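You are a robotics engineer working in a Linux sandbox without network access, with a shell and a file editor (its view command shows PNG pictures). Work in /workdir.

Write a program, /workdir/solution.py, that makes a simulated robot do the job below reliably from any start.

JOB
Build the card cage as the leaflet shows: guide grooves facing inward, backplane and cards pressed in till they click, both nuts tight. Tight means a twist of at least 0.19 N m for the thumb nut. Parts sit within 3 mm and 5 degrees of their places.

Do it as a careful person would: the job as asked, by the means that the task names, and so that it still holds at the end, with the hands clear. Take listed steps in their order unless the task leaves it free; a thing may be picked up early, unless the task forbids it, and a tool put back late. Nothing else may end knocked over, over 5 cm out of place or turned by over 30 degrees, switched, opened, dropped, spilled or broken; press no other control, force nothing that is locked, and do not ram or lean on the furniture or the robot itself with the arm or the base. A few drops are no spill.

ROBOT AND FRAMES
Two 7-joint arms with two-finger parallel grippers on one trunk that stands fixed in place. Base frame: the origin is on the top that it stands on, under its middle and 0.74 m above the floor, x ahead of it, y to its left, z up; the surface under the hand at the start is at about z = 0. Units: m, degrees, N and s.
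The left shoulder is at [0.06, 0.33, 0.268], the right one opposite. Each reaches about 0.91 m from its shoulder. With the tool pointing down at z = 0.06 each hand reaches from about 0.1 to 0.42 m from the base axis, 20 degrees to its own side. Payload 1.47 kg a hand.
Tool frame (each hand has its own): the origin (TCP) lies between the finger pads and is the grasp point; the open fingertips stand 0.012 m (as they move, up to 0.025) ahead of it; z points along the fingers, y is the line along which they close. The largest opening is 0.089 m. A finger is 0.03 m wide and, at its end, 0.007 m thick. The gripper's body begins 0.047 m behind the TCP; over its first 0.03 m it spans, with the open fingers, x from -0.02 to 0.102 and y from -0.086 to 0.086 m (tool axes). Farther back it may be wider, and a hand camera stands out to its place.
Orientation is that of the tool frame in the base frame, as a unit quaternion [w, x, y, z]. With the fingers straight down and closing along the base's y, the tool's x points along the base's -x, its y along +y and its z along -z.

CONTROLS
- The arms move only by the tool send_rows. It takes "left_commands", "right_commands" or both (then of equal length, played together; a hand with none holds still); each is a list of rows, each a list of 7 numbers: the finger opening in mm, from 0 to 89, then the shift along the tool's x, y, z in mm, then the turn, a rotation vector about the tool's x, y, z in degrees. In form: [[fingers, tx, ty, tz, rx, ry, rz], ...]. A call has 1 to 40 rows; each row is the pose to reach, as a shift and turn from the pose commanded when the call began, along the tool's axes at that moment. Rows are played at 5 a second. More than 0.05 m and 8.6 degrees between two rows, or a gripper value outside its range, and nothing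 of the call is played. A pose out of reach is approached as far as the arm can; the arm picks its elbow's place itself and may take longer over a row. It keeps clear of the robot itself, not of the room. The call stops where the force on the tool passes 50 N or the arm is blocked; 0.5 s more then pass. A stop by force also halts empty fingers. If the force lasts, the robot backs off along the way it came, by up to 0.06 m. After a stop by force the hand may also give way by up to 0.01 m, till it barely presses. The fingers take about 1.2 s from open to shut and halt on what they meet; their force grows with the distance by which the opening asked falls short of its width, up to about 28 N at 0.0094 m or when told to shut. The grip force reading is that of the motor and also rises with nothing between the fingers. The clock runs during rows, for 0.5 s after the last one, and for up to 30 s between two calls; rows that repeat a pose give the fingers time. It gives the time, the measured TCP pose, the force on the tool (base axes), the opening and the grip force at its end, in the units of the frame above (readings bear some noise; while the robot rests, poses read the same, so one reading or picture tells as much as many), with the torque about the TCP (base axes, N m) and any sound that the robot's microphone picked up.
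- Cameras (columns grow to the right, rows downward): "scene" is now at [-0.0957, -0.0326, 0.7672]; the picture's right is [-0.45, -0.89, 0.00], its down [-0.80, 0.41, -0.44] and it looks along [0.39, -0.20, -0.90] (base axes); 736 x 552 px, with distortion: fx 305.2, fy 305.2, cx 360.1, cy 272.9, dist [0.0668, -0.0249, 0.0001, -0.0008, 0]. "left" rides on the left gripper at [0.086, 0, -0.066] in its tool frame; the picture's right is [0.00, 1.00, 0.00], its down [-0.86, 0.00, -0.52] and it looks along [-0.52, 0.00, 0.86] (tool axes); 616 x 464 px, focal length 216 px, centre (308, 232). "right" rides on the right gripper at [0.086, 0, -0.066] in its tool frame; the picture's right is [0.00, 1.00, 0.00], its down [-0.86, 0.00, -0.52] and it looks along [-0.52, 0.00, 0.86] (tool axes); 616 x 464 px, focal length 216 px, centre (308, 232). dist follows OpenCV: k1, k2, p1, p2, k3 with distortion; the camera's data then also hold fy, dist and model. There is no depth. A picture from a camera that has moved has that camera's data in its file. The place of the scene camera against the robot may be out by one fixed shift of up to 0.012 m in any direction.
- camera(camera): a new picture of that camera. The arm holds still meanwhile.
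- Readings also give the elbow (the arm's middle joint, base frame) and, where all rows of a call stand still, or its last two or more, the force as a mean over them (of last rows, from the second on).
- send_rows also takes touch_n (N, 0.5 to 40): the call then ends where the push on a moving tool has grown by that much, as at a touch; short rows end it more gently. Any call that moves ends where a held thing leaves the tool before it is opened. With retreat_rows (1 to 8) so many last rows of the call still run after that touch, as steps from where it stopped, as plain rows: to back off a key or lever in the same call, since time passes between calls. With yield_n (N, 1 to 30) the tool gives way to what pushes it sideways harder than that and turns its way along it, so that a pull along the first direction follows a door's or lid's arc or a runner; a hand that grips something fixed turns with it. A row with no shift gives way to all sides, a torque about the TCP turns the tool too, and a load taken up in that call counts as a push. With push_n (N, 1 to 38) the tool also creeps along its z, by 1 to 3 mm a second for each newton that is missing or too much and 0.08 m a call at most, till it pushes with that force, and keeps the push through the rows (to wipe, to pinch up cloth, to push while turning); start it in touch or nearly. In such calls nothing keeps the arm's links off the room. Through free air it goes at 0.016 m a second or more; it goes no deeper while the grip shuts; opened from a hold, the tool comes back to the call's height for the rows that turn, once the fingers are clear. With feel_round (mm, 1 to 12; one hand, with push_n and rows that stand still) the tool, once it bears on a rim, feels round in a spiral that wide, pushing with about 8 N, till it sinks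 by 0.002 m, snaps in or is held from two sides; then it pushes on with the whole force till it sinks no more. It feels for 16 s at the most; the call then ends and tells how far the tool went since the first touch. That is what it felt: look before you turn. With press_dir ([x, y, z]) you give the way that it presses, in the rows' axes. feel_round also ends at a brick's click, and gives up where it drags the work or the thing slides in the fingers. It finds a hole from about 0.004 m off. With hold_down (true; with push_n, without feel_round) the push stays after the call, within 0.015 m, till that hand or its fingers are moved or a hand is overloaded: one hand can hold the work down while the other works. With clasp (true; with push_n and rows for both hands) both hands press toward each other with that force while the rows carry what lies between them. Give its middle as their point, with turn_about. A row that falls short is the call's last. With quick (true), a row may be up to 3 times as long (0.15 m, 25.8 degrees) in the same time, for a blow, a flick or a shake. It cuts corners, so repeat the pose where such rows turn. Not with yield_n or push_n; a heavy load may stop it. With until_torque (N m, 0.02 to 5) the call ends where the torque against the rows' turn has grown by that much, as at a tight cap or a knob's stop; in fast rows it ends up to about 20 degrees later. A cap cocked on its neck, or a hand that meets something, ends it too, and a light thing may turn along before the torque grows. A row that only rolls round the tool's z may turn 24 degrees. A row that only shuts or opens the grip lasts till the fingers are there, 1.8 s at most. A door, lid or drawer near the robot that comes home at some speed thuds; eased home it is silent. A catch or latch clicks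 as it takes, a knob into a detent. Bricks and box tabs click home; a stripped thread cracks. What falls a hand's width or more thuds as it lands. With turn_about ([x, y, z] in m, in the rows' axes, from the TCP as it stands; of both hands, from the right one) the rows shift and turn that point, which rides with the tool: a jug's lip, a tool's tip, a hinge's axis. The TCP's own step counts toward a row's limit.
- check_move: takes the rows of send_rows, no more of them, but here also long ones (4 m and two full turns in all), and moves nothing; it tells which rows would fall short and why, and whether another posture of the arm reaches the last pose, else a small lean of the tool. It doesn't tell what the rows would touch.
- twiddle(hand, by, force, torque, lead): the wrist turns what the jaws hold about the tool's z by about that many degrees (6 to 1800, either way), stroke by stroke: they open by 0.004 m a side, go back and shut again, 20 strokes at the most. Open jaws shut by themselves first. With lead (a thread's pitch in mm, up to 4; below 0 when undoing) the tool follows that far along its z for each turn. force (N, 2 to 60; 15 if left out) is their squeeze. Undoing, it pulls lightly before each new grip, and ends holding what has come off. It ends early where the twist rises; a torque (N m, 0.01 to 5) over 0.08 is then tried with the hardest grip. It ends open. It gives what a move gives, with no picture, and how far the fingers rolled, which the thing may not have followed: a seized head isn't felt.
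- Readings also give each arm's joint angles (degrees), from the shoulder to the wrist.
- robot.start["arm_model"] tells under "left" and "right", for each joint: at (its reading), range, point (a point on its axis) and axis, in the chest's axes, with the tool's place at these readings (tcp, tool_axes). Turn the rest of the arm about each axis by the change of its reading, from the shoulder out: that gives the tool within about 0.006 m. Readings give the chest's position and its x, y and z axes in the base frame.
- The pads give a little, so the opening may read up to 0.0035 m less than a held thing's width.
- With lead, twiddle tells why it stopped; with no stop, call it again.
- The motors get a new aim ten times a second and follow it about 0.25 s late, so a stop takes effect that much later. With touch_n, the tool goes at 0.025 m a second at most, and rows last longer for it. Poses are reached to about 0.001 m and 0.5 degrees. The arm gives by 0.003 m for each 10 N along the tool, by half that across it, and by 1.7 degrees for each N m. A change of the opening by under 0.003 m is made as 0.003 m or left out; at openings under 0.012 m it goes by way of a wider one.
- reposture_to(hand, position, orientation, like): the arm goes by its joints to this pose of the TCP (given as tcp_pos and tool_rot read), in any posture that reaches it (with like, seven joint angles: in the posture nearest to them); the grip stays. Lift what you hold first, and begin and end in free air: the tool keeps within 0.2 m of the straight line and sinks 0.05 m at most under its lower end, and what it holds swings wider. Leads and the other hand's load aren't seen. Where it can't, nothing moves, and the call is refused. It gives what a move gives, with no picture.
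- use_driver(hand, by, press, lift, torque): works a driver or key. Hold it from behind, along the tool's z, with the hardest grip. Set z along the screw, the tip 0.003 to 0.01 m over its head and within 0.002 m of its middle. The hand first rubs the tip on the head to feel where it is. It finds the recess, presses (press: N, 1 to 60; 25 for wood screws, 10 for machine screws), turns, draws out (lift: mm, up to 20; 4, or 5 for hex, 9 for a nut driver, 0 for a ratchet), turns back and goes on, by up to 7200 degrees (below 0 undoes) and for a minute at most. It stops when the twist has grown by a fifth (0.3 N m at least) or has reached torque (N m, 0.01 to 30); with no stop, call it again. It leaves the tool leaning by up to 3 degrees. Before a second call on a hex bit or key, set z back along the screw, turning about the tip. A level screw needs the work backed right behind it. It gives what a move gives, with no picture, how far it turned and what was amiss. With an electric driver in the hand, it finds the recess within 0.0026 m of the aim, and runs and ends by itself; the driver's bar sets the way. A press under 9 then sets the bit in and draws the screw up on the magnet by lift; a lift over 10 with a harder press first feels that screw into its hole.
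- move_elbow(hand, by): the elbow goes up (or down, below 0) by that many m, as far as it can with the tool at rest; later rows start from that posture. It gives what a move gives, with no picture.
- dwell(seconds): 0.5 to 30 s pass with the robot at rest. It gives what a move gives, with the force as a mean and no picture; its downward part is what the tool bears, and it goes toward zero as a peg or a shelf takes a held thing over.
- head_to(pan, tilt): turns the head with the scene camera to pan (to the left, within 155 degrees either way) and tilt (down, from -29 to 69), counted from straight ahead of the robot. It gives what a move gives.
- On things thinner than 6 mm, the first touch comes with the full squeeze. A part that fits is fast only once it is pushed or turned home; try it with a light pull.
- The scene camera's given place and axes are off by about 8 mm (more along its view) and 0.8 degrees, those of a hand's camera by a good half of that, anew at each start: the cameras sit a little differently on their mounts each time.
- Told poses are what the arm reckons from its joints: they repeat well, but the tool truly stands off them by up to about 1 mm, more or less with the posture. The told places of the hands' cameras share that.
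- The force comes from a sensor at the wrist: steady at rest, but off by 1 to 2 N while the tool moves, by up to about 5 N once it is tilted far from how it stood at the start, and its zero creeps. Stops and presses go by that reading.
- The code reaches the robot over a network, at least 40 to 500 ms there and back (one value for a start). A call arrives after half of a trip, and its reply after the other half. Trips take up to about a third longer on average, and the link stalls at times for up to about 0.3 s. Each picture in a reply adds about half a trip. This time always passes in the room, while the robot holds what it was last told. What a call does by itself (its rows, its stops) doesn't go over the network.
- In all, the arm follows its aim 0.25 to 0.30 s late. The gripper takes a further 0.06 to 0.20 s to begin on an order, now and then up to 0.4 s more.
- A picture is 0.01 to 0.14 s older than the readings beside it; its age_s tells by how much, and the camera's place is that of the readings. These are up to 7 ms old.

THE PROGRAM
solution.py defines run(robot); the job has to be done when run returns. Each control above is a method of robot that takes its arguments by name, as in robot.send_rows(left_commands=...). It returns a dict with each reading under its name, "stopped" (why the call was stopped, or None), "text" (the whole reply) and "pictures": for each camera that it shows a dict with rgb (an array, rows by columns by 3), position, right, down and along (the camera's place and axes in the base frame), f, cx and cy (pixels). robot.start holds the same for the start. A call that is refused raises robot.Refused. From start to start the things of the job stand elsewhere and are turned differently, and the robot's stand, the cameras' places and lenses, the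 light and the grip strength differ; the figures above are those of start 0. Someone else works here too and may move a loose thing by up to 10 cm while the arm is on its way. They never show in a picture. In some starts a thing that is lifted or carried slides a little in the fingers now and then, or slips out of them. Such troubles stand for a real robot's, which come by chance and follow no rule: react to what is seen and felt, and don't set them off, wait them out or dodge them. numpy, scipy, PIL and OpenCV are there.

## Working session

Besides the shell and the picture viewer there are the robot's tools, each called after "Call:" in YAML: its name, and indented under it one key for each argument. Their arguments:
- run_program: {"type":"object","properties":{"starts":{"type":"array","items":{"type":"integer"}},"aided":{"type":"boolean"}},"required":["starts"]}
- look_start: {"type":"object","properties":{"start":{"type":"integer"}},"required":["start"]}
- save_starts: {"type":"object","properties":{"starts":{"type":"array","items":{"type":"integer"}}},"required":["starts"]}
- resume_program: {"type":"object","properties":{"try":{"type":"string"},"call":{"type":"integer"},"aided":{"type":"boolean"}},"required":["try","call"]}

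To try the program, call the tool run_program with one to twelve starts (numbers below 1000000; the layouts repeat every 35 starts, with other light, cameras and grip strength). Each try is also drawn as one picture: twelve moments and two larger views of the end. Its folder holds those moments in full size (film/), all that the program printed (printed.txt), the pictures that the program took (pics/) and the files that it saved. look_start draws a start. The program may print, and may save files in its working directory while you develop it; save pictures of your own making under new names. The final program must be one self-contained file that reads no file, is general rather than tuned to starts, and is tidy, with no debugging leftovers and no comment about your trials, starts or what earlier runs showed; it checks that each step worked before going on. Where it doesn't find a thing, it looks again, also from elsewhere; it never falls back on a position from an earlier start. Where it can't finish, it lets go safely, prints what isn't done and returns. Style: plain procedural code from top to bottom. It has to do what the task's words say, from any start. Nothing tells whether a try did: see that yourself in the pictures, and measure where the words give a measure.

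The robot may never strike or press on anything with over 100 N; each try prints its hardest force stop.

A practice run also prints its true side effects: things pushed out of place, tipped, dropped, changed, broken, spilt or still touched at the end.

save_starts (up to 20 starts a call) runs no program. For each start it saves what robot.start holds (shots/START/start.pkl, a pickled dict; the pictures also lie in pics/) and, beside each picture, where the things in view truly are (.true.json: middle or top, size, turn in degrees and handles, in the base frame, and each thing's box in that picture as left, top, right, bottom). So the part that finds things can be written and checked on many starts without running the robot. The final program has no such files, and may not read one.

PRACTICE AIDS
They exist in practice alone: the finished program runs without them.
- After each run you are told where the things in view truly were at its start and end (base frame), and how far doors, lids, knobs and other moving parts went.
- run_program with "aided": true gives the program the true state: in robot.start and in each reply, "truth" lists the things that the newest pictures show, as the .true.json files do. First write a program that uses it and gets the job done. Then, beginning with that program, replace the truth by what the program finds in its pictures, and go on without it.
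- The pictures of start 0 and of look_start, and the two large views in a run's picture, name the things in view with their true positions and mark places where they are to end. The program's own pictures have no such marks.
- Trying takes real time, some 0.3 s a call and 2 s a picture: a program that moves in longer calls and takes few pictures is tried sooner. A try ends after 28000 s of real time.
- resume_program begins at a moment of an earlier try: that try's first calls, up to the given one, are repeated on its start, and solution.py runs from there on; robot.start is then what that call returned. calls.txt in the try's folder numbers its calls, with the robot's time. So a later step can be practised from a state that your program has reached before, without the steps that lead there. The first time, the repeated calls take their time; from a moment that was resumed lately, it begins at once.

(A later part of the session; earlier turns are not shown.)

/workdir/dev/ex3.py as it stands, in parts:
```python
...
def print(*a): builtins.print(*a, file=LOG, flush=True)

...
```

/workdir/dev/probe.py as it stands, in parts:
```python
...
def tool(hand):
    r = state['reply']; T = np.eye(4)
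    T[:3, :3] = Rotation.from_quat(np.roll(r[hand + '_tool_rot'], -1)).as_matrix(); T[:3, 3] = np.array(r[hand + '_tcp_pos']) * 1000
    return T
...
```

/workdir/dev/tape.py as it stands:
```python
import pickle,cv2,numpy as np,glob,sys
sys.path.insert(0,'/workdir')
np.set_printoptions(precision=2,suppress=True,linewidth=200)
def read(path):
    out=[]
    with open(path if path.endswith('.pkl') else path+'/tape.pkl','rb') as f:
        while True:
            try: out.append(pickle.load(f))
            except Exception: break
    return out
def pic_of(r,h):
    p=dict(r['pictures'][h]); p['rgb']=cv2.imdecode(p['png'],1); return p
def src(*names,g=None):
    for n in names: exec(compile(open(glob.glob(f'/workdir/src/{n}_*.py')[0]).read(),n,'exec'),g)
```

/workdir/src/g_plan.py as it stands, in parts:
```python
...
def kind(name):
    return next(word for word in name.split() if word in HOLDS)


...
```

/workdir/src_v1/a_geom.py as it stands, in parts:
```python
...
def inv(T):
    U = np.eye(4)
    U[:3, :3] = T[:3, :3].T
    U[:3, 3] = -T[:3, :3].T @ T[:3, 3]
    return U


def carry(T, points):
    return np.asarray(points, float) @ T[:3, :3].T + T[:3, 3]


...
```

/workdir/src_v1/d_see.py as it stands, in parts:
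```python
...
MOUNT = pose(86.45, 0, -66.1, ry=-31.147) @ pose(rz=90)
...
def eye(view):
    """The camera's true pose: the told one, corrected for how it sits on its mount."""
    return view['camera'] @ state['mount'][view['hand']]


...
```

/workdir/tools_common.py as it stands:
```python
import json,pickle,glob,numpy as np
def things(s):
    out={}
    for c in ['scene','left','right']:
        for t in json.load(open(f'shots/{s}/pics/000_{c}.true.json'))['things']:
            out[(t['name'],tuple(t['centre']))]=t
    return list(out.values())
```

Call:
run_program:
  starts: [0,2,3,6,8,10,11,15,17,22,29,31]
  aided: true

```text
start 0: the program ran to its end; ended at 108 s after 52 calls; force stops 0; side effects: none; picture: runs/015_start0/film.png
truly, at the start (base frame, m): cage chassis middle [0.266, -0.231, 0.064], turned -9.0 degrees; card guide middle [0.349, 0.055, 0.048], turned 90.0 degrees; card guide middle [0.349, 0.015, 0.048], turned 90.0 degrees; card guide middle [0.349, -0.025, 0.048], turned 90.0 degrees; card guide middle [0.349, -0.065, 0.048], turned 90.0 degrees; card guide middle [0.401, 0.055, 0.048], turned -90.0 degrees; card guide middle [0.401, 0.015, 0.048], turned -90.0 degrees; card guide middle [0.401, -0.025, 0.048], turned -90.0 degrees; card guide middle [0.401, -0.065, 0.048], turned -90.0 degrees; hold-down bar middle [0.09, -0.587, 0.006], turned 98.0 degrees; backplane middle [0.167, 0.083, 0.008], turned -126.0 degrees; green card middle [0.345, -0.434, 0.053], turned -90.0 degrees; blue card middle [0.345, -0.566, 0.053], turned -90.0 degrees; yellow card middle [0.345, -0.478, 0.053], turned -90.0 degrees; thumb nut middle [0.223, -0.399, 0.007], turned 77.0 degrees; thumb nut middle [0.194, -0.501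, 0.007], turned -46.0 degrees
truly, at the end (base frame, m): cage chassis middle [0.266, -0.231, 0.064], turned -9.0 degrees; card guide middle [0.349, 0.055, 0.048], turned 90.0 degrees; card guide middle [0.349, 0.015, 0.048], turned 90.0 degrees; card guide middle [0.349, -0.025, 0.048], turned 90.0 degrees; card guide middle [0.349, -0.065, 0.048], turned 90.0 degrees; card guide middle [0.401, 0.055, 0.048], turned -90.0 degrees; card guide middle [0.401, 0.015, 0.048], turned -90.0 degrees; card guide middle [0.401, -0.025, 0.048], turned -90.0 degrees; card guide middle [0.401, -0.065, 0.048], turned -90.0 degrees; hold-down bar middle [0.09, -0.587, 0.006], turned 98.0 degrees; backplane middle [0.167, 0.083, 0.008], turned -126.0 degrees; red card middle [0.345, -0.522, 0.053], turned -90.0 degrees; green card middle [0.345, -0.434, 0.053], turned -90.0 degrees; blue card middle [0.345, -0.566, 0.053], turned -90.0 degrees; yellow card middle [0.345, -0.478, 0.053], turned -90.0 degrees; thumb nut middle [0.223, -0.399, 0.007], turned 77.0 degrees
backplane: stopped in row 6 (left hand): the held thing left the tool; the commanded pose is now the measured one
 ~~~~^^^^^^^^^^^^^
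  File "solution.py", line 1330, in run
    if not install(name):
           ~~~~~~~^^^^^^
  File "solution.py", line 1296, in install
    recover(name, failures)
    ~~~~~~~^^^^^^^^^^^^^^^^
  File "solution.py", line 1286, in recover
    raise ValueError('lost')
ValueError: lost

start 2: the program ran to its end; ended at 418 s after 301 calls; force stops 0; side effects: none; picture: runs/015_start2/film.png
truly, at the start (base frame, m): cage chassis middle [0.223, -0.367, 0.064], turned 84.0 degrees; card guide middle [0.349, -0.045, 0.048], turned 90.0 degrees; card guide middle [0.349, -0.085, 0.048], turned 90.0 degrees; card guide middle [0.349, -0.125, 0.048], turned 90.0 degrees; card guide middle [0.349, -0.165, 0.048], turned 90.0 degrees; card guide middle [0.401, -0.045, 0.048], turned -90.0 degrees; card guide middle [0.401, -0.085, 0.048], turned -90.0 degrees; card guide middle [0.401, -0.125, 0.048], turned -90.0 degrees; card guide middle [0.401, -0.165, 0.048], turned -90.0 degrees; hold-down bar middle [0.134, -0.665, 0.006], turned 175.0 degrees; backplane middle [0.147, -0.117, 0.008], turned -40.0 degrees; red card middle [0.345, -0.622, 0.053], turned -90.0 degrees; blue card middle [0.345, -0.666, 0.053], turned -90.0 degrees; yellow card middle [0.345, -0.578, 0.053], turned -90.0 degrees; thumb nut middle [0.464, -0.669, 0.007], turned 177.0 degrees; thumb nut middle [0.145, -0.829, 0.007], turned -92.0 degrees
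truly, at the end (base frame, m): cage chassis middle [0.222, -0.367, 0.064], turned 84.0 degrees; card guide middle [0.284, -0.044, 0.006], turned 90.0 degrees; card guide middle [0.159, -0.342, 0.033], turned 84.0 degrees; card guide middle [0.168, -0.382, 0.053], turned 84.0 degrees; card guide middle [0.164, -0.422, 0.053], turned 84.0 degrees; card guide middle [0.401, -0.045, 0.048], turned -90.0 degrees; card guide middle [0.401, -0.085, 0.048], turned -90.0 degrees; card guide middle [0.401, -0.125, 0.048], turned -90.0 degrees; card guide middle [0.401, -0.165, 0.048], turned -90.0 degrees; hold-down bar middle [0.134, -0.665, 0.006], turned 175.0 degrees; backplane middle [0.222, -0.367, 0.022], turned 84.0 degrees; red card middle [0.345, -0.622, 0.053], turned -90.0 degrees; green card middle [0.345, -0.534, 0.053], turned -90.0 degrees; blue card middle [0.345, -0.666, 0.053], turned -90.0 degrees; yellow card middle [0.345, -0.578, 0.053], turned -90.0 degrees; thumb nut middle [0.464, -0.669, 0.007], turned 177.0 degrees
guide 3: the guide 3 does not go in
guide 3: the guide 3 does not go in
guide 4: stopped in row 2 (right hand): the force on the tool changed by as much as was asked; the commanded pose now lies on the row's line, as far along as the tool got
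guide 4: stopped in row 2 (right hand): the force on the tool changed by as much as was asked; the commanded pose now lies on the row's line, as far along as the tool got
guide 4: the guide 4 is not where it was
guide 4: the guide 4 is not where it was
guide 4: the guide 4 is not where it was
guide 4: the guide 4 is not where it was
not done from guide 4

start 3: the program ran to its end; ended at 415 s after 326 calls; force stops 0; side effects: none; picture: runs/015_start3/film.png
truly, at the start (base frame, m): cage chassis middle [0.26, -0.1, 0.064], turned -90.0 degrees; card guide middle [0.299, 0.205, 0.048], turned 90.0 degrees; card guide middle [0.299, 0.165, 0.048], turned 90.0 degrees; card guide middle [0.299, 0.125, 0.048], turned 90.0 degrees; card guide middle [0.299, 0.085, 0.048], turned 90.0 degrees; card guide middle [0.351, 0.205, 0.048], turned -90.0 degrees; card guide middle [0.351, 0.165, 0.048], turned -90.0 degrees; card guide middle [0.351, 0.125, 0.048], turned -90.0 degrees; card guide middle [0.351, 0.085, 0.048], turned -90.0 degrees; hold-down bar middle [0.13, -0.132, 0.006], turned -86.0 degrees; backplane middle [0.132, 0.14, 0.008], turned -123.0 degrees; red card middle [0.295, -0.372, 0.053], turned -90.0 degrees; green card middle [0.295, -0.284, 0.053], turned -90.0 degrees; blue card middle [0.295, -0.416, 0.053], turned -90.0 degrees; yellow card middle [0.295, -0.328, 0.053], turned -90.0 degrees; thumb nut middle [0.416, -0.34, 0.007], turned -116.0 degrees
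truly, at the end (base frame, m): cage chassis middle [0.26, -0.1, 0.064], turned -90.0 degrees; card guide middle [0.299, 0.205, 0.048], turned 90.0 degrees; card guide middle [0.299, 0.165, 0.048], turned 90.0 degrees; card guide middle [0.299, 0.125, 0.048], turned 90.0 degrees; card guide middle [0.259, 0.051, 0.008], turned -109.0 degrees; card guide middle [0.351, 0.205, 0.048], turned -90.0 degrees; card guide middle [0.351, 0.165, 0.048], turned -90.0 degrees; card guide middle [0.351, 0.125, 0.048], turned -90.0 degrees; card guide middle [0.351, 0.085, 0.048], turned -90.0 degrees; hold-down bar middle [0.13, -0.132, 0.006], turned -86.0 degrees; backplane middle [0.26, -0.1, 0.022], turned -90.0 degrees; red card middle [0.295, -0.372, 0.053], turned -90.0 degrees; green card middle [0.295, -0.284, 0.053], turned -90.0 degrees; blue card middle [0.295, -0.416, 0.053], turned -90.0 degrees; yellow card middle [0.295, -0.328, 0.053], turned -90.0 degrees; thumb nut middle [0.416, -0.34, 0.007], turned -116.0 degrees
guide 1: the guide 1 does not go in
guide 1: the guide 1 does not go in
guide 1: the guide 1 does not go in
guide 1: the guide 1 does not go in
guide 1: the guide 1 is not where it was
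guide 1: the guide 1 is not where it was
not done from guide 1

start 6: the program ran to its end; ended at 438 s after 313 calls; force stops 0; side effects: none; picture: runs/015_start6/film.png
truly, at the start (base frame, m): cage chassis middle [0.413, -0.29, 0.064], turned 37.0 degrees; card guide middle [0.208, 0.003, 0.048], turned 135.0 degrees; card guide middle [0.236, -0.025, 0.048], turned 135.0 degrees; card guide middle [0.264, -0.054, 0.048], turned 135.0 degrees; card guide middle [0.293, -0.082, 0.048], turned 135.0 degrees; card guide middle [0.245, 0.04, 0.048], turned -45.0 degrees; card guide middle [0.273, 0.011, 0.048], turned -45.0 degrees; card guide middle [0.301, -0.017, 0.048], turned -45.0 degrees; card guide middle [0.33, -0.045, 0.048], turned -45.0 degrees; hold-down bar middle [0.467, -0.624, 0.006], turned -172.0 degrees; backplane middle [0.187, -0.213, 0.008], turned -1.0 degrees; red card middle [0.613, -0.408, 0.053], turned -45.0 degrees; green card middle [0.551, -0.346, 0.053], turned -45.0 degrees; blue card middle [0.644, -0.439, 0.053], turned -45.0 degrees; yellow card middle [0.582, -0.377, 0.053], turned -45.0 degrees; thumb nut middle [0.622, -0.65, 0.007], turned 81.0 degrees
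truly, at the end (base frame, m): cage chassis middle [0.413, -0.29, 0.064], turned 37.0 degrees; card guide middle [0.431, -0.212, 0.053], turned 37.0 degrees; card guide middle [0.398, -0.236, 0.053], turned 37.0 degrees; card guide middle [0.366, -0.26, 0.053], turned 37.0 degrees; card guide middle [0.334, -0.283, 0.053], turned 37.0 degrees; card guide middle [0.493, -0.296, 0.053], turned -143.0 degrees; card guide middle [0.46, -0.32, 0.053], turned -144.0 degrees; card guide middle [0.428, -0.343, 0.053], turned -143.0 degrees; card guide middle [0.396, -0.367, 0.053], turned -143.0 degrees; hold-down bar middle [0.467, -0.624, 0.006], turned -172.0 degrees; backplane middle [0.413, -0.29, 0.022], turned 37.0 degrees; red card middle [0.365, -0.325, 0.07], turned 36.0 degrees; green card middle [0.397, -0.302, 0.07], turned 36.0 degrees; blue card middle [0.429, -0.278, 0.07], turned 36.0 degrees; yellow card middle [0.584, -0.378, 0.053], turned -45.0 degrees; thumb nut middle [0.622, -0.65, 0.007], turned 81.0 degrees
yellow card: stopped in row 6 (right hand): the held thing left the tool; the commanded pose is now the measured one
 ~~~~^^^^^^^^^^^^^
  File "solution.py", line 1330, in run
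    if not install(name):
           ~~~~~~~^^^^^^
  File "solution.py", line 1296, in install
    recover(name, failures)
    ~~~~~~~^^^^^^^^^^^^^^^^
  File "solution.py", line 1286, in recover
    raise ValueError('lost')
ValueError: lost

start 8: the program ran to its end; ended at 484 s after 357 calls; force stops 0; side effects: none; picture: runs/015_start8/film.png
truly, at the start (base frame, m): cage chassis middle [0.359, -0.268, 0.064], turned -24.0 degrees; card guide middle [0.208, 0.003, 0.048], turned 135.0 degrees; card guide middle [0.236, -0.025, 0.048], turned 135.0 degrees; card guide middle [0.264, -0.054, 0.048], turned 135.0 degrees; card guide middle [0.293, -0.082, 0.048], turned 135.0 degrees; card guide middle [0.245, 0.04, 0.048], turned -45.0 degrees; card guide middle [0.273, 0.011, 0.048], turned -45.0 degrees; card guide middle [0.301, -0.017, 0.048], turned -45.0 degrees; card guide middle [0.33, -0.045, 0.048], turned -45.0 degrees; hold-down bar middle [0.364, -0.61, 0.006], turned 124.0 degrees; backplane middle [0.127, -0.123, 0.008], turned -164.0 degrees; red card middle [0.613, -0.408, 0.053], turned -45.0 degrees; green card middle [0.551, -0.346, 0.053], turned -45.0 degrees; blue card middle [0.644, -0.439, 0.053], turned -45.0 degrees; yellow card middle [0.582, -0.377, 0.053], turned -45.0 degrees; thumb nut middle [0.815, -0.455, 0.007], turned -110.0 degrees
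truly, at the end (base frame, m): cage chassis middle [0.359, -0.268, 0.064], turned -24.0 degrees; card guide middle [0.435, -0.244, 0.053], turned -24.0 degrees; card guide middle [0.399, -0.228, 0.053], turned -24.0 degrees; card guide middle [0.362, -0.212, 0.053], turned -24.0 degrees; card guide middle [0.325, -0.196, 0.053], turned -24.0 degrees; card guide middle [0.393, -0.339, 0.053], turned 156.0 degrees; card guide middle [0.357, -0.323, 0.053], turned 156.0 degrees; card guide middle [0.32, -0.307, 0.053], turned 156.0 degrees; card guide middle [0.284, -0.291, 0.053], turned 156.0 degrees; hold-down bar middle [0.364, -0.61, 0.006], turned 124.0 degrees; backplane middle [0.359, -0.268, 0.022], turned -24.0 degrees; red card middle [0.613, -0.414, 0.06], turned -45.0 degrees; green card middle [0.551, -0.346, 0.053], turned -45.0 degrees; blue card middle [0.644, -0.439, 0.053], turned -45.0 degrees; yellow card middle [0.582, -0.377, 0.053], turned -45.0 degrees; thumb nut middle [0.815, -0.455, 0.007], turned -110.0 degrees
red card: the red card does not go in
red card: the red card does not go in
red card: the red card is not where it was
red card: the red card is not where it was
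red card: the red card is not where it was
red card: the red card is not where it was
not done from red card

start 10: the program ran to its end; ended at 991 s after 388 calls; force stops 0; side effects: none; picture: runs/015_start10/film.png
truly, at the start (base frame, m): cage chassis middle [0.273, 0.115, 0.064], turned -17.0 degrees; card guide middle [0.349, 0.355, 0.048], turned 90.0 degrees; card guide middle [0.349, 0.315, 0.048], turned 90.0 degrees; card guide middle [0.349, 0.275, 0.048], turned 90.0 degrees; card guide middle [0.349, 0.235, 0.048], turned 90.0 degrees; card guide middle [0.401, 0.355, 0.048], turned -90.0 degrees; card guide middle [0.401, 0.315, 0.048], turned -90.0 degrees; card guide middle [0.401, 0.275, 0.048], turned -90.0 degrees; card guide middle [0.401, 0.235, 0.048], turned -90.0 degrees; hold-down bar middle [0.221, -0.342, 0.006], turned -87.0 degrees; backplane middle [0.21, 0.346, 0.008], turned 72.0 degrees; red card middle [0.345, -0.222, 0.053], turned -90.0 degrees; green card middle [0.345, -0.134, 0.053], turned -90.0 degrees; blue card middle [0.345, -0.266, 0.053], turned -90.0 degrees; yellow card middle [0.345, -0.178, 0.053], turned -90.0 degrees; thumb nut middle [0.114, -0.125, 0.007], turned 35.0 degrees
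truly, at the end (base frame, m): cage chassis middle [0.273, 0.115, 0.064], turned -17.0 degrees; card guide middle [0.345, 0.147, 0.053], turned -17.0 degrees; card guide middle [0.307, 0.159, 0.053], turned -17.0 degrees; card guide middle [0.269, 0.17, 0.053], turned -17.0 degrees; card guide middle [0.23, 0.182, 0.053], turned -16.0 degrees; card guide middle [0.315, 0.048, 0.053], turned 163.0 degrees; card guide middle [0.277, 0.059, 0.053], turned 163.0 degrees; card guide middle [0.239, 0.07, 0.053], turned 163.0 degrees; card guide middle [0.201, 0.082, 0.053], turned 163.0 degrees; hold-down bar middle [0.282, 0.144, 0.109], turned -17.0 degrees; backplane middle [0.273, 0.115, 0.022], turned -17.0 degrees; red card middle [0.215, 0.132, 0.07], turned -17.0 degrees; green card middle [0.254, 0.12, 0.07], turned -17.0 degrees; blue card middle [0.292, 0.109, 0.07], turned -17.0 degrees; yellow card middle [0.33, 0.097, 0.07], turned -17.0 degrees; thumb nut middle [0.182, 0.173, 0.122], turned 38.0 degrees
done

start 11: the program ran to its end; ended at 865 s after 389 calls; force stops 0; side effects: none; picture: runs/015_start11/film.png
truly, at the start (base frame, m): cage chassis middle [0.195, -0.039, 0.064], turned -165.0 degrees; card guide middle [0.349, 0.255, 0.048], turned 90.0 degrees; card guide middle [0.349, 0.215, 0.048], turned 90.0 degrees; card guide middle [0.349, 0.175, 0.048], turned 90.0 degrees; card guide middle [0.349, 0.135, 0.048], turned 90.0 degrees; card guide middle [0.401, 0.255, 0.048], turned -90.0 degrees; card guide middle [0.401, 0.215, 0.048], turned -90.0 degrees; card guide middle [0.401, 0.175, 0.048], turned -90.0 degrees; card guide middle [0.401, 0.135, 0.048], turned -90.0 degrees; hold-down bar middle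 [0.195, -0.351, 0.006], turned -123.0 degrees; backplane middle [0.146, 0.166, 0.008], turned -159.0 degrees; red card middle [0.345, -0.322, 0.053], turned -90.0 degrees; green card middle [0.345, -0.234, 0.053], turned -90.0 degrees; blue card middle [0.345, -0.366, 0.053], turned -90.0 degrees; yellow card middle [0.345, -0.278, 0.053], turned -90.0 degrees; thumb nut middle [0.483, -0.298, 0.007], turned -174.0 degrees
truly, at the end (base frame, m): cage chassis middle [0.195, -0.039, 0.064], turned -165.0 degrees; card guide middle [0.151, -0.105, 0.053], turned -166.0 degrees; card guide middle [0.19, -0.095, 0.053], turned -165.0 degrees; card guide middle [0.228, -0.084, 0.053], turned -164.0 degrees; card guide middle [0.267, -0.073, 0.053], turned -164.0 degrees; card guide middle [0.124, -0.005, 0.053], turned 15.0 degrees; card guide middle [0.162, 0.006, 0.053], turned 15.0 degrees; card guide middle [0.201, 0.016, 0.053], turned 15.0 degrees; card guide middle [0.24, 0.027, 0.053], turned 16.0 degrees; hold-down bar middle [0.204, -0.069, 0.109], turned -165.0 degrees; backplane middle [0.195, -0.039, 0.022], turned -165.0 degrees; red card middle [0.253, -0.024, 0.07], turned -165.0 degrees; green card middle [0.215, -0.034, 0.07], turned -165.0 degrees; blue card middle [0.176, -0.044, 0.07], turned -164.0 degrees; yellow card middle [0.137, -0.055, 0.07], turned -164.0 degrees; thumb nut middle [0.103, -0.096, 0.122], turned -107.0 degrees
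done

start 15: the program ran to its end; ended at 1217 s after 781 calls; force stops 0; side effects: none; picture: runs/015_start15/film.png
truly, at the start (base frame, m): cage chassis middle [0.23, 0.165, 0.064], turned 178.0 degrees; card guide middle [0.299, 0.505, 0.048], turned 90.0 degrees; card guide middle [0.299, 0.465, 0.048], turned 90.0 degrees; card guide middle [0.299, 0.425, 0.048], turned 90.0 degrees; card guide middle [0.299, 0.385, 0.048], turned 90.0 degrees; card guide middle [0.351, 0.505, 0.048], turned -90.0 degrees; card guide middle [0.351, 0.465, 0.048], turned -90.0 degrees; card guide middle [0.351, 0.425, 0.048], turned -90.0 degrees; card guide middle [0.351, 0.385, 0.048], turned -90.0 degrees; hold-down bar middle [0.043, -0.084, 0.006], turned 3.0 degrees; backplane middle [0.116, 0.462, 0.008], turned 166.0 degrees; red card middle [0.295, -0.072, 0.053], turned -90.0 degrees; green card middle [0.295, 0.016, 0.053], turned -90.0 degrees; blue card middle [0.295, -0.116, 0.053], turned -90.0 degrees; yellow card middle [0.295, -0.028, 0.053], turned -90.0 degrees; thumb nut middle [0.12, 0.006, 0.007], turned 11.0 degrees
truly, at the end (base frame, m): cage chassis middle [0.23, 0.165, 0.064], turned 178.0 degrees; card guide middle [0.169, 0.115, 0.053], turned 179.0 degrees; card guide middle [0.209, 0.114, 0.053], turned 179.0 degrees; card guide middle [0.249, 0.113, 0.053], turned 178.0 degrees; card guide middle [0.289, 0.112, 0.053], turned 178.0 degrees; card guide middle [0.172, 0.219, 0.053], turned -2.0 degrees; card guide middle [0.212, 0.218, 0.053], turned -2.0 degrees; card guide middle [0.252, 0.217, 0.053], turned -1.0 degrees; card guide middle [0.292, 0.216, 0.053], turned -1.0 degrees; hold-down bar middle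 [0.201, -0.176, 0.008], turned 99.0 degrees; backplane middle [0.23, 0.165, 0.022], turned 178.0 degrees; red card middle [0.29, 0.163, 0.07], turned 178.0 degrees; green card middle [0.25, 0.165, 0.07], turned 178.0 degrees; blue card middle [0.21, 0.166, 0.07], turned 178.0 degrees; yellow card middle [0.17, 0.167, 0.07], turned 178.0 degrees; thumb nut middle [0.12, 0.006, 0.007], turned 11.0 degrees
backplane: the left arm does not reach
backplane: the left arm does not reach
guide 1: the guide 1 does not go in
guide 1: the guide 1 does not go in
guide 3: the guide 3 does not go in
guide 3: the guide 3 does not go in
guide 4: the guide 4 does not go in
guide 4: the guide 4 does not go in
guide 4: the guide 4 does not go in
guide 4: the guide 4 does not go in
bar: stopped (left hand): the held thing left the tool; the commanded pose is now the measured one
 ~~~~^^^^^^^^^^^^^
  File "solution.py", line 1330, in run
    if not install(name):
           ~~~~~~~^^^^^^
  File "solution.py", line 1296, in install
    recover(name, failures)
    ~~~~~~~^^^^^^^^^^^^^^^^
  File "solution.py", line 1286, in recover
    raise ValueError('lost')
ValueError: lost

start 17: the program ran to its end; ended at 331 s after 228 calls; force stops 0; side effects: wj card power is still touched; picture: runs/015_start17/film.png
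truly, at the start (base frame, m): cage chassis middle [0.271, 0.201, 0.064], turned -8.0 degrees; card guide middle [0.568, 0.358, 0.048], turned 45.0 degrees; card guide middle [0.54, 0.33, 0.048], turned 45.0 degrees; card guide middle [0.512, 0.301, 0.048], turned 45.0 degrees; card guide middle [0.484, 0.273, 0.048], turned 45.0 degrees; card guide middle [0.605, 0.321, 0.048], turned -135.0 degrees; card guide middle [0.577, 0.293, 0.048], turned -135.0 degrees; card guide middle [0.549, 0.265, 0.048], turned -135.0 degrees; card guide middle [0.52, 0.236, 0.048], turned -135.0 degrees; hold-down bar middle [0.01, 0.172, 0.006], turned -55.0 degrees; backplane middle [0.407, 0.493, 0.008], turned 33.0 degrees; red card middle [0.158, -0.047, 0.053], turned -135.0 degrees; green card middle [0.22, 0.015, 0.053], turned -135.0 degrees; blue card middle [0.127, -0.079, 0.053], turned -135.0 degrees; yellow card middle [0.189, -0.016, 0.053], turned -135.0 degrees; thumb nut middle [0.044, -0.143, 0.007], turned -141.0 degrees
truly, at the end (base frame, m): cage chassis middle [0.271, 0.201, 0.064], turned -8.0 degrees; card guide middle [0.338, 0.245, 0.053], turned -8.0 degrees; card guide middle [0.298, 0.25, 0.053], turned -8.0 degrees; card guide middle [0.259, 0.256, 0.053], turned -8.0 degrees; card guide middle [0.219, 0.261, 0.053], turned -8.0 degrees; card guide middle [0.323, 0.141, 0.053], turned 172.0 degrees; card guide middle [0.284, 0.147, 0.053], turned 172.0 degrees; card guide middle [0.244, 0.152, 0.053], turned 172.0 degrees; card guide middle [0.205, 0.158, 0.053], turned 172.0 degrees; hold-down bar middle [0.01, 0.172, 0.006], turned -55.0 degrees; backplane middle [0.271, 0.201, 0.022], turned -8.0 degrees; red card middle [0.212, 0.213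, 0.158], turned -8.0 degrees; green card middle [0.22, 0.015, 0.053], turned -135.0 degrees; blue card middle [0.127, -0.079, 0.053], turned -135.0 degrees; yellow card middle [0.189, -0.016, 0.053], turned -135.0 degrees; thumb nut middle [0.044, -0.143, 0.007], turned -141.0 degrees
red card: the right arm does not reach
red card: the right arm does not reach
red card: the right arm does not reach
red card: the right arm does not reach
red card: the right arm does not reach
red card: the right arm does not reach
not done from red card

start 22: the program ran to its end; ended at 904 s after 455 calls; force stops 0; side effects: none; picture: runs/015_start22/film.png
truly, at the start (base frame, m): cage chassis middle [0.341, 0.116, 0.065], turned 145.0 degrees; card guide middle [0.349, 0.455, 0.048], turned 90.0 degrees; card guide middle [0.349, 0.415, 0.048], turned 90.0 degrees; card guide middle [0.349, 0.375, 0.048], turned 90.0 degrees; card guide middle [0.349, 0.335, 0.048], turned 90.0 degrees; card guide middle [0.401, 0.455, 0.048], turned -90.0 degrees; card guide middle [0.401, 0.415, 0.048], turned -90.0 degrees; card guide middle [0.401, 0.375, 0.048], turned -90.0 degrees; card guide middle [0.401, 0.335, 0.048], turned -90.0 degrees; hold-down bar middle [0.131, -0.142, 0.006], turned -166.0 degrees; backplane middle [0.203, 0.375, 0.008], turned -107.0 degrees; red card middle [0.345, -0.122, 0.053], turned -90.0 degrees; green card middle [0.345, -0.034, 0.053], turned -90.0 degrees; blue card middle [0.345, -0.166, 0.053], turned -90.0 degrees; yellow card middle [0.345, -0.078, 0.053], turned -90.0 degrees; thumb nut middle [0.277, -0.272, 0.007], turned -31.0 degrees
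truly, at the end (base frame, m): cage chassis middle [0.341, 0.116, 0.065], turned 145.0 degrees; card guide middle [0.262, 0.108, 0.053], turned 145.0 degrees; card guide middle [0.295, 0.085, 0.054], turned 145.0 degrees; card guide middle [0.327, 0.062, 0.054], turned 145.0 degrees; card guide middle [0.36, 0.039, 0.054], turned 144.0 degrees; card guide middle [0.322, 0.193, 0.053], turned -35.0 degrees; card guide middle [0.355, 0.17, 0.053], turned -35.0 degrees; card guide middle [0.387, 0.147, 0.054], turned -35.0 degrees; card guide middle [0.42, 0.124, 0.054], turned -35.0 degrees; hold-down bar middle [0.323, 0.092, 0.11], turned -35.0 degrees; backplane middle [0.341, 0.116, 0.022], turned 145.0 degrees; red card middle [0.39, 0.082, 0.071], turned 145.0 degrees; green card middle [0.357, 0.105, 0.071], turned 145.0 degrees; blue card middle [0.325, 0.128, 0.071], turned 145.0 degrees; yellow card middle [0.292, 0.151, 0.071], turned 145.0 degrees; thumb nut middle [0.409, 0.032, 0.123], turned -16.0 degrees
backplane: the backplane is not where it was
done

start 29: the program ran to its end; ended at 504 s after 380 calls; force stops 0; side effects: none; picture: runs/015_start29/film.png
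truly, at the start (base frame, m): cage chassis middle [0.343, 0.264, 0.064], turned 166.0 degrees; card guide middle [0.349, 0.555, 0.048], turned 90.0 degrees; card guide middle [0.349, 0.515, 0.048], turned 90.0 degrees; card guide middle [0.349, 0.475, 0.048], turned 90.0 degrees; card guide middle [0.349, 0.435, 0.048], turned 90.0 degrees; card guide middle [0.401, 0.555, 0.048], turned -90.0 degrees; card guide middle [0.401, 0.515, 0.048], turned -90.0 degrees; card guide middle [0.401, 0.475, 0.048], turned -90.0 degrees; card guide middle [0.401, 0.435, 0.048], turned -90.0 degrees; hold-down bar middle [0.099, -0.027, 0.006], turned -97.0 degrees; backplane middle [0.16, 0.473, 0.008], turned -80.0 degrees; red card middle [0.345, -0.022, 0.053], turned -90.0 degrees; green card middle [0.345, 0.066, 0.053], turned -90.0 degrees; blue card middle [0.345, -0.066, 0.053], turned -90.0 degrees; yellow card middle [0.345, 0.022, 0.053], turned -90.0 degrees; thumb nut middle [0.156, 0.073, 0.007], turned -83.0 degrees
truly, at the end (base frame, m): cage chassis middle [0.343, 0.264, 0.064], turned 166.0 degrees; card guide middle [0.273, 0.228, 0.053], turned 166.0 degrees; card guide middle [0.311, 0.218, 0.053], turned 166.0 degrees; card guide middle [0.35, 0.209, 0.053], turned 166.0 degrees; card guide middle [0.389, 0.199, 0.053], turned 166.0 degrees; card guide middle [0.298, 0.329, 0.053], turned -14.0 degrees; card guide middle [0.336, 0.319, 0.053], turned -14.0 degrees; card guide middle [0.364, 0.475, 0.024], turned -91.0 degrees; card guide middle [0.401, 0.435, 0.048], turned -90.0 degrees; hold-down bar middle [0.099, -0.027, 0.006], turned -97.0 degrees; backplane middle [0.343, 0.264, 0.022], turned 166.0 degrees; red card middle [0.345, -0.022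, 0.053], turned -90.0 degrees; green card middle [0.345, 0.066, 0.053], turned -90.0 degrees; blue card middle [0.345, -0.066, 0.053], turned -90.0 degrees; yellow card middle [0.345, 0.022, 0.053], turned -90.0 degrees; thumb nut middle [0.156, 0.073, 0.007], turned -83.0 degrees
guide 7: the guide 7 does not go in
guide 7: the guide 7 does not go in
guide 7: the guide 7 is not where it was
guide 7: the guide 7 is not where it was
guide 7: the left hand has no proper hold
guide 7: the left hand has no proper hold
not done from guide 7

start 31: the program ran to its end; ended at 819 s after 391 calls; force stops 0; side effects: none; picture: runs/015_start31/film.png
truly, at the start (base frame, m): cage chassis middle [0.319, -0.413, 0.064], turned -85.0 degrees; card guide middle [0.208, 0.003, 0.048], turned 135.0 degrees; card guide middle [0.236, -0.025, 0.048], turned 135.0 degrees; card guide middle [0.264, -0.054, 0.048], turned 135.0 degrees; card guide middle [0.293, -0.082, 0.048], turned 135.0 degrees; card guide middle [0.245, 0.04, 0.048], turned -45.0 degrees; card guide middle [0.273, 0.011, 0.048], turned -45.0 degrees; card guide middle [0.301, -0.017, 0.048], turned -45.0 degrees; card guide middle [0.33, -0.045, 0.048], turned -45.0 degrees; hold-down bar middle [0.668, -0.61, 0.006], turned -36.0 degrees; backplane middle [0.178, -0.201, 0.008], turned -106.0 degrees; red card middle [0.613, -0.408, 0.053], turned -45.0 degrees; green card middle [0.551, -0.346, 0.053], turned -45.0 degrees; blue card middle [0.644, -0.439, 0.053], turned -45.0 degrees; yellow card middle [0.582, -0.377, 0.053], turned -45.0 degrees; thumb nut middle [0.521, -0.485, 0.007], turned 153.0 degrees
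truly, at the end (base frame, m): cage chassis middle [0.319, -0.413, 0.064], turned -85.0 degrees; card guide middle [0.376, -0.468, 0.053], turned -86.0 degrees; card guide middle [0.413, -0.426, 0.022], turned -85.0 degrees; card guide middle [0.369, -0.389, 0.053], turned -85.0 degrees; card guide middle [0.406, -0.345, 0.022], turned -85.0 degrees; card guide middle [0.272, -0.477, 0.053], turned 95.0 degrees; card guide middle [0.269, -0.438, 0.053], turned 95.0 degrees; card guide middle [0.265, -0.398, 0.053], turned 95.0 degrees; card guide middle [0.262, -0.358, 0.053], turned 95.0 degrees; hold-down bar middle [0.35, -0.41, 0.109], turned -85.0 degrees; backplane middle [0.319, -0.413, 0.022], turned -85.0 degrees; red card middle [0.314, -0.353, 0.07], turned -85.0 degrees; green card middle [0.317, -0.393, 0.07], turned -85.0 degrees; blue card middle [0.321, -0.433, 0.07], turned -85.0 degrees; yellow card middle [0.324, -0.473, 0.07], turned -85.0 degrees; thumb nut middle [0.34, -0.307, 0.122], turned 177.0 degrees
backplane: the backplane is not where it was
done
```

```bash
cd /workdir && cat > dev/lg.sh <<'E'
#!/bin/bash
# lg.sh run 'from label' nlines [all]
if [ -z "$4" ]; then grep -v '^  \[' runs/$1/log.txt | grep -v ' cand '; else cat runs/$1/log.txt; fi | grep -A"$3" -m1 "==== $2" | cut -c1-${W:-165}
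E
chmod +x dev/lg.sh; dev/lg.sh 015_start3 'guide 1' 45 all
```

```text
==== guide 1 at call 56
PLAN guide 1 left 7 [  -0.     -0.     91.93 -127.28  127.28    0.  ] (343.1, -45.7) (448.0, -55.7) 
  [57] 103s repo l  p=[299.5  83.6 174.9] F=[0.0, 0.2, 0.0] M=[-0.04, 0.02, 0.0] g=25.6  
  [58] 105s send l  p=[300.1  84.7 174.8] F=[0.1, 0.2, 0.0] M=[-0.04, 0.04, 0.01] g=28.8  
  [59] 106s send l  p=[299.7  84.8 128.7] F=[0.1, 0.2, 0.1] M=[-0.04, 0.04, 0.0] g=28.8  
  [60] camera left 
   refit holder 0.9 [ 0.27  0.42 -0.42  0.05  0.07 -0.17] 
   rider guide 1 0.95 [-0.05 -0.14  0.03  0.02 -0.04  0.04] TRUE-EST [0.1 0.3 0.4] yaw 0.1 tilt 0
  [61] 109s send l {'touch_n': 5} p=[299.2  84.8  95.4] F=[0.3, 0.3, 0.1] M=[-0.05, 0.05, 0.01] g=28.4  
  [62] 110s send l  p=[299.1  84.8  95.5] F=[0.2, 0.1, 0.2] M=[-0.04, 0.04, 0.01] g=14.0  
  [63] 112s send l  p=[299.1  84.8 242.1] F=[0.1, 0.0, -0.1] M=[-0.02, 0.02, 0.01] g=14.0  
  [64] 116s repo l  p=[312.2 -40.1 241.6] F=[0.1, 0.2, -0.1] M=[-0.04, 0.03, 0.0] g=14.0  
  [65] camera left 
   refit cage 0.74 [ 0.74 -0.17  0.16 -0.    0.    0.03] TRUE-EST [-0.8 -0.3 -0.1] yaw -0.1 tilt 0
   load guide 1 0.68 [ 0.31 -0.07 -0.12  0.08  0.01 -0.  ] TRUE-EST [-0.3  0.4  0. ] yaw -0.2 tilt 0
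   load guide 1 0.79 [ 2.72  0.02 -3.45  0.18 -0.63 -0.01] TRUE-EST [-0.2  2.4 -3.3] yaw -0.2 tilt 0
  [66] 118s send l  p=[315.2 -40.7 238.3] F=[0.2, 0.2, -0.1] M=[-0.05, 0.06, 0.0] g=14.0  
  [67] 119s send l  p=[315.3 -40.3 127.3] F=[0.1, 0.2, -0.1] M=[-0.03, 0.04, 0.0] g=14.0  
  [68] camera left 
   refit cage 0.8 [-0.36  0.23  0.17  0.   -0.   -0.02] TRUE-EST [-0.5 -0.5 -0.2] yaw -0.0 tilt 0
   load guide 1 0.66 [0.09 0.02 0.02 0.01 0.02 0.  ] TRUE-EST [-0.5  1.6 -3.3] yaw -0.3 tilt 1
   load guide 1 0.69 [ 1.04  0.04 -7.06  0.01  2.19 -0.02] TRUE-EST [ -0.5   3.9 -10.3] yaw -0.3 tilt 1
   load guide 1 0.69 [ 0.85  0.05 -8.92  0.02  3.16 -0.01] TRUE-EST [ -0.5   4.5 -12.2] yaw -0.3 tilt 1
  [69] 121s send l {'touch_n': 3.5} p=[315.2 -40.8 119.4] F=[-0.4, 0.5, 0.2] M=[-0.02, 0.05, 0.0] g=14.0 STOP stopped in row 2 (left hand): the force on the tool cha
   let in guide 1 (0.0, 0.0) [ 0.09 -0.46 21.82 -0.05  0.15  0.3 ]
  [70] 122s send l  p=[315.1 -41.  124.1] F=[-0.1, 0.1, -0.1] M=[-0.02, 0.01, 0.01] g=14.0  
  [71] 123s send l  p=[315.9 -40.3 128. ] F=[0.0, 0.2, -0.4] M=[-0.04, 0.01, 0.01] g=14.0  
  [72] camera left 
   refit cage 0.81 [-0.12 -0.09 -0.12  0.   -0.    0.  ] TRUE-EST [-0.3 -0.5 -0.1] yaw -0.0 tilt 0
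   load guide 1 0.66 [ 0.11  0.01  0.04 -0.04  0.06 -0.  ] TRUE-EST [-0.2  2.2 -2.6] yaw 0.3 tilt 1
   load guide 1 0.68 [ 0.51  0.   -0.65 -0.06  0.03 -0.01] TRUE-EST [-0.2  2.6 -3.3] yaw 0.2 tilt 1
   load guide 1 0.7 [ 0.57 -0.02  1.96 -0.09 -1.09 -0.  ] TRUE-EST [-0.2  2.1 -0.7] yaw 0.3 tilt 1
  [73] 124s send l {'touch_n': 3.5} p=[317.  -40.4 119.5] F=[-0.2, 0.5, 0.0] M=[-0.03, 0.07, 0.01] g=14.0 STOP stopped in row 2 (left hand): the force on the tool ch
   let in guide 1 (0.0, 0.0) [ 0.04  0.6  20.1   0.01 -0.   -0.28]
  [74] 125s send l  p=[317.1 -40.6 123.6] F=[0.2, 0.2, -0.3] M=[-0.03, 0.05, 0.0] g=14.0  
  [75] 127s send l  p=[315.7 -40.2 130. ] F=[-0.1, 0.2, -0.4] M=[-0.04, 0.0, 0.0] g=14.0  
  [76] camera left 
   refit cage 0.79 [-0.04 -0.01  0.14  0.   -0.   -0.02] TRUE-EST [-0.3 -0.4 -0.3] yaw -0.0 tilt 0
   load guide 1 0.73 [ 0.07  0.01 -0.   -0.01  0.04  0.  ] TRUE-EST [-0.3  2.3 -0.8] yaw 0.3 tilt 2
   load guide 1 0.75 [ 0.75  0.02 -4.8  -0.03  1.41 -0.01] TRUE-EST [-0.3  3.7 -5.7] yaw 0.3 tilt 2
   load guide 1 0.73 [ 0.58 -0.   -0.65 -0.03 -0.11  0.01] TRUE-EST [-0.3  2.7 -1.5] yaw 0.3 tilt 2
  [77] 128s send l {'touch_n': 3.5} p=[316.3 -39.8 118.7] F=[-0.4, 0.4, 0.1] M=[0.0, 0.06, 0.01] g=14.0 STOP stopped in row 2 (left hand): the force on the tool chan
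   push on guide 1 [-0.56 -1.22 19.17 -0.03  0.01 -0.26]
  [78] 129s send l {'touch_n': 6} p=[316.9 -40.7 118.8] F=[-0.3, 0.1, -0.2] M=[-0.06, 0.04, 0.01] g=14.0 STOP stopped in row 1 (left hand): the force on the tool cha
   push on guide 1 [ 0.52 -0.62 19.27 -0.03 -0.11 -0.37]
  [79] 130s send l {'touch_n': 9} p=[316.9 -40.6 118.7] F=[-0.3, 0.2, 0.4] M=[-0.05, 0.06, 0.0] g=14.0 STOP stopped in row 1 (left hand): the force on the tool chang
```

```bash
cd /workdir && cat > dev/t_slides.py <<'E'
# true in-hand offsets of held parts against the pose noted at gripping
import sys; sys.path.insert(0,'/workdir/dev')
from vt import *
LAB={'guide':('card guide',44),'backplane':('backplane',7.5),'bar':('hold-down bar',6),'nut':('thumb nut',7)}
def true_of(name,tr,c):
    tr=tr['things'] if isinstance(tr,dict) else tr
    lab,z=LAB.get(kind(name),(name,48.5)); ts=[t for t in tr if t['name']==lab]
    return min(ts,key=lambda t:np.linalg.norm(np.array(t['centre'])*1000-c(z))) if ts else None,z
if __name__=='__main__':
  for d in sorted(glob.glob(sys.argv[1])):
    first={}; out=[]; k=0; prev={}
    for n,a,r in read(d):
        if isinstance(r,str): continue
        k+=1
        if n!='camera': continue
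        W=r['world'][0]; h=a['camera']; p=r['pictures'][h]
        cam=np.eye(4); cam[:3,:3]=np.array([p[x] for x in ('right','down','along')]).T; cam[:3,3]=np.array(p['position'])*1000; tool=cam@inv(MOUNT)
        held=[x for x,(b,T) in W.items() if b==h]
        for x in list(first):
            if x not in held: del first[x]; prev.pop(x,None)
        for x in held:
            first.setdefault(x,W[x][1]); T=tool@first[x]
            t,z=true_of(x,r['truth'],lambda z:carry(T,(0,0,z)))
            if t is None: continue
            e=(np.array(t['centre'])*1000-carry(T,(0,0,z)))@tool[:3,:3]; tilt0=np.degrees(np.arccos(min(T[2,2],1)))
            if x not in prev and (np.linalg.norm(e)>2.6 or abs(t['tilt']-tilt0)>1.4) or x in prev and np.linalg.norm(e-prev[x])>2.2:
                out.append(f"{x}@{k-1} {e.round(1)} tilt {t['tilt']}/{tilt0:.0f}")
            prev[x]=e
    print(d[5:],'|'.join(out[:14]))
E
python3 dev/t_slides.py 'runs/015_*'; grep -H -B3 -A3 LOST runs/015*/log.txt | cut -c6-230
```

```text
015_start0 backplane@44 [  0.7  -0.9 107. ] tilt 0/1
015_start10 guide 7@167 [ 1.   1.2 -2.3] tilt 0/0|guide 8@184 [ 1.6  1.  -2.3] tilt 0/1|second nut@370 [-103.9 -179.2   36.2] tilt 0/0|second nut@373 [-103.6 -179.9   25. ] tilt 0/0
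015_start11 first nut@327 [-58.7 308.2 150.4] tilt 0/0|first nut@330 [-58.3 308.2 140.2] tilt 0/0|first nut@334 [-58.1 307.2 143.3] tilt 0/0
015_start15 backplane@62 [-0.9 -0.6 -1.5] tilt 20/20|guide 1@149 [ 2.4 -0.4 -2.1] tilt 3/0|guide 3@292 [ 2.1 -0.5 -1.9] tilt 2/0|guide 3@337 [ 0.5 -0.5 -2.7] tilt 3/0|guide 4@497 [ 3.3 -0.4 -1.6] tilt 3/8|guide 4@529 [ 4.6 -0.5 -2.1] tilt 1/7|guide 8@660 [ 1.9 -0.1 -2.8] tilt 0/0|bar@772 [195.6 -45.7 277.5] tilt 90/17
015_start17 guide 6@153 [ 1.8 -0.9 -2.1] tilt 1/0|guide 8@187 [ 2.2 -0.2 -2.1] tilt 0/0
015_start2 
015_start22 guide 7@249 [ 1.5 -1.6 -2.3] tilt 1/0|guide 8@266 [ 1.6 -1.1 -2.1] tilt 0/0|second nut@434 [ -0.7 206.   35. ] tilt 0/1|second nut@437 [ -0.6 208.6  23.4] tilt 0/1
015_start29 
015_start3 
015_start31 second nut@373 [-110.5 -179.1   -1.5] tilt 0/0|second nut@376 [-106.9 -179.8  -10.2] tilt 0/0
015_start6 backplane@62 [-0.7 -1.2  8.2] tilt 10/0|yellow card@306 [ -0.1   3.1 137.2] tilt 4/0
015_start8 guide 3@110 [ 0.1 -0.4  4.3] tilt 1/0
015_start0/log.txt-  [42] 90s send l  p=[162.5  61.7 136.1] F=[0.1, 0.2, -0.5] M=[-0.02, 0.01, -0.02] g=0.0 STOP stopped in row 6 (left hand): the held thing left the tool; the commanded pose is now the  
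015_start0/log.txt-TROUBLE backplane stopped in row 6 (left hand): the held thing left the tool; the commanded pose is now the measured one
015_start0/log.txt-  [43] 91s send l  p=[162.5  61.7 135.9] F=[0.0, 0.1, -0.4] M=[-0.01, 0.0, -0.02] g=0.0  
015_start0/log.txt:LOST backplane [ 167.52   82.73  107.84   -0.08   -0.04 -126.  ] TRUE-EST [  -0.    -0.6 -107.3] yaw 0.0 tilt 0
015_start0/log.txt-  [44] camera left 
015_start0/log.txt-  [45] 93s send l  p=[162.5  61.7 135.9] F=[-0.1, 0.1, -0.4] M=[-0.01, -0.01, -0.02] g=26.0  
015_start0/log.txt-  [46] 95s send l  p=[162.6  62.2 174.9] F=[0.3, 0.0, -0.3] M=[0.01, 0.04, -0.02] g=26.0  

015_start15/log.txt-  [770] 1198s repo l  p=[125.3 -85.3 347.8] F=[-0.7, 0.7, 2.1] M=[-0.11, -0.15, 0.01] g=0.0 STOP stopped (left hand): the held thing left the tool; the commanded pose is now the measured  heard: thud, thud
015_start15/log.txt-TROUBLE bar stopped (left hand): the held thing left the tool; the commanded pose is now the measured one
015_start15/log.txt-  [771] 1200s send l  p=[124.8 -84.9 345.4] F=[-0.9, 0.3, 1.0] M=[-0.04, -0.15, 0.01] g=0.0  
015_start15/log.txt:LOST bar [100.83 -17.87 289.52 -17.09  -2.45  19.24] TRUE-EST [ -74.2   42.6 -290.2] yaw 73.6 tilt 0
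015_start15/log.txt-  [772] camera left 
015_start15/log.txt-  [773] 1202s send l  p=[124.8 -84.9 345.3] F=[-1.0, 0.1, 0.8] M=[-0.01, -0.16, 0.0] g=25.9  
015_start15/log.txt-  [774] 1203s repo l  p=[125.8 -85.2 330.2] F=[-0.9, -0.1, 1.1] M=[0.03, -0.16, 0.01] g=25.9  

015_start6/log.txt-  [304] 424s send r  p=[ 582.5 -376.2  249.1] F=[0.3, 1.2, 0.9] M=[-0.2, 0.04, 0.0] g=0.0 STOP stopped in row 6 (right hand): the held thing left the tool; the commanded pose is now the 
015_start6/log.txt-TROUBLE yellow card stopped in row 6 (right hand): the held thing left the tool; the commanded pose is now the measured one
015_start6/log.txt-  [305] 426s send r  p=[ 582.5 -376.2  249.1] F=[0.2, 1.2, 0.8] M=[-0.19, 0.03, 0.0] g=0.0  
015_start6/log.txt:LOST yellow card [ 582.27 -376.14  140.86    0.05    0.1   -44.72] TRUE-EST [   0.6   -0.8 -136.4] yaw -0.3 tilt 0
015_start6/log.txt-  [306] camera right 
015_start6/log.txt-  [307] 427s send r  p=[ 582.5 -376.2  249.1] F=[0.3, 1.2, 0.6] M=[-0.2, 0.04, 0.01] g=26.0  
015_start6/log.txt-  [308] 429s repo r  p=[ 537.8 -372.6  330.2] F=[0.3, 1.1, 0.6] M=[-0.17, 0.04, 0.0] g=26.0  
```

```bash
cd /workdir && for s in 22 31; do grep -B7 -A14 -m1 TROUBLE runs/015_start$s/log.txt | cut -c1-150; echo; done; grep -c ' cand ' runs/015*/log.txt | tr '\n' ' '
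```

```text
  [35] 76s repo l  p=[205.1 394.2 178.2] F=[-0.3, 0.1, 0.4] M=[-0.03, -0.05, 0.01] g=88.8  
  [36] camera left 
   refit backplane 0.84 [-0.26  1.58  0.67 -0.6   0.36 -0.17] TRUE-EST [-1.3 -2.   0.9] yaw 0.6 tilt 0
  [37] 78s send l  p=[207.7 393.2 178.6] F=[-0.2, 0.5, 0.1] M=[-0.08, -0.03, 0.02] g=26.0  
  [38] 79s send l  p=[207.2 392.6  55.2] F=[-0.3, 0.6, 0.2] M=[-0.09, -0.05, 0.03] g=26.0  
  [39] camera left 
   refit backplane 0.12 [ 2.66  9.57  1.77 -0.   -0.   -1.03] TRUE-EST [-64.5  -0.5  -0.9] yaw 1.6 tilt 0
TROUBLE backplane the backplane is not where it was
  [40] 81s send l  p=[207.2 392.6  55.1] F=[-0.3, 0.5, 0.2] M=[-0.07, -0.05, 0.02] g=26.0  
  [41] 82s send l  p=[207.2 392.6  55.1] F=[-0.3, 0.4, 0.2] M=[-0.07, -0.06, 0.02] g=34.0  
  [42] 84s send l  p=[207.3 392.8 177.9] F=[-0.6, 0.8, -0.3] M=[-0.11, -0.07, 0.03] g=34.0  
  [43] 88s repo l  p=[298.8 432.  330.3] F=[-0.1, 0.1, 0.1] M=[-0.01, -0.01, 0.0] g=34.0  
  [44] camera left 
PLAN backplane left 45 [-20.    -4.63  30.71 122.05 122.05 -10.68] (150.8, 16.6) (354.0, -37.6) 
  [45] 89s repo l  p=[206.5 393.6 177.1] F=[-0.3, 0.2, 0.7] M=[-0.03, -0.08, 0.01] g=34.0  
  [46] camera left 
   refit backplane 0.03 [ 9.45  5.75  0.29 -0.    0.    0.67] TRUE-EST [-109.3   13.6    0.6] yaw -0.1 tilt 0
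   cand backplane [ 253.25  461.16 -106.77] 0.94 0.91
   cand backplane [253.2  461.2   73.25] 0.93 0.65
PLAN backplane left 12 [ -20.     -6.     28.49 -127.28  127.28    0.  ] (233.6, 34.2) (354.0, -37.6) 
  [47] 93s repo l  p=[253.1 482.4 175.4] F=[0.0, -0.1, 0.2] M=[0.01, 0.0, 0.0] g=34.0  
  [48] camera left 

  [46] 100s repo r  p=[ 179.2 -180.5  176.9] F=[0.1, 0.1, 0.3] M=[-0.02, 0.02, 0.01] g=88.9  
  [47] camera right 
   refit backplane 0.88 [-0.71 -0.23  0.82 -0.15 -0.12  0.01] TRUE-EST [ 0.9 -0.1  0. ] yaw -0.4 tilt 0
  [48] 101s send r  p=[ 179.4 -179.2  177.7] F=[0.2, -0.1, 0.0] M=[0.01, 0.03, 0.01] g=25.6  
  [49] 103s send r  p=[ 178.9 -179.6   54.5] F=[0.1, 0.1, 0.1] M=[-0.01, 0.01, 0.01] g=25.6  
  [50] camera right 
   refit backplane 0.08 [-2.59  2.56 -0.01  0.   -0.   -1.51] TRUE-EST [-39.2 -44.    0.1] yaw 2.1 tilt 0
TROUBLE backplane the backplane is not where it was
  [51] 105s send r  p=[ 179.2 -179.3   54.7] F=[0.0, 0.1, 0.4] M=[-0.03, -0.01, 0.01] g=25.6  
  [52] 106s send r  p=[ 179.2 -179.3   54.7] F=[0.1, 0.4, 0.3] M=[-0.06, 0.0, 0.02] g=33.5  
  [53] 108s send r  p=[ 178.7 -180.3  176.6] F=[0.3, 0.4, -0.1] M=[-0.06, 0.04, 0.02] g=33.5  
  [54] 110s repo r  p=[ 221.3 -126.3  330.2] F=[0.0, 0.4, 0.0] M=[-0.07, 0.01, 0.01] g=33.5  
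  [55] camera right 
PLAN backplane right 32 [-20.    -3.13  32.12 116.4  116.4  -20.53] (175.7, 47.6) (273.2, -17.4) 
  [56] 112s repo r  p=[ 180.8 -180.   178.4] F=[0.1, 0.5, 0.2] M=[-0.07, 0.01, 0.03] g=33.5  
  [57] camera right 
   refit backplane 0.1 [-3.46  1.78 -0.49 -0.    0.   -0.34] TRUE-EST [-39.2 -42.4   0.5] yaw 0.9 tilt 0
   cand backplane [ 151.72 -147.45 -105.2 ] 0.91 0.85
   cand backplane [ 151.7  -147.45   74.77] 0.9 0.67
PLAN backplane right 11 [-20.    -6.    28.49 127.28 127.28  -0.  ] (204.3, 63.3) (273.2, -17.4) 
  [58] 114s repo r  p=[ 151.  -126.4  174.7] F=[0.2, 0.4, -0.1] M=[-0.06, 0.04, 0.0] g=33.5  
  [59] camera right 

runs/015_start0/log.txt:24 runs/015_start10/log.txt:28 runs/015_start11/log.txt:25 runs/015_start15/log.txt:27 runs/015_start17/log.txt:24 runs/015_start2/log.txt:23 runs/015_start22/log.txt:28 runs/015_start29/log.txt:25 runs/015_start3/log.txt:22 runs/015_start31/log.txt:27 runs/015_start6/log.txt:22 runs/015_start8/log.txt:24 
```

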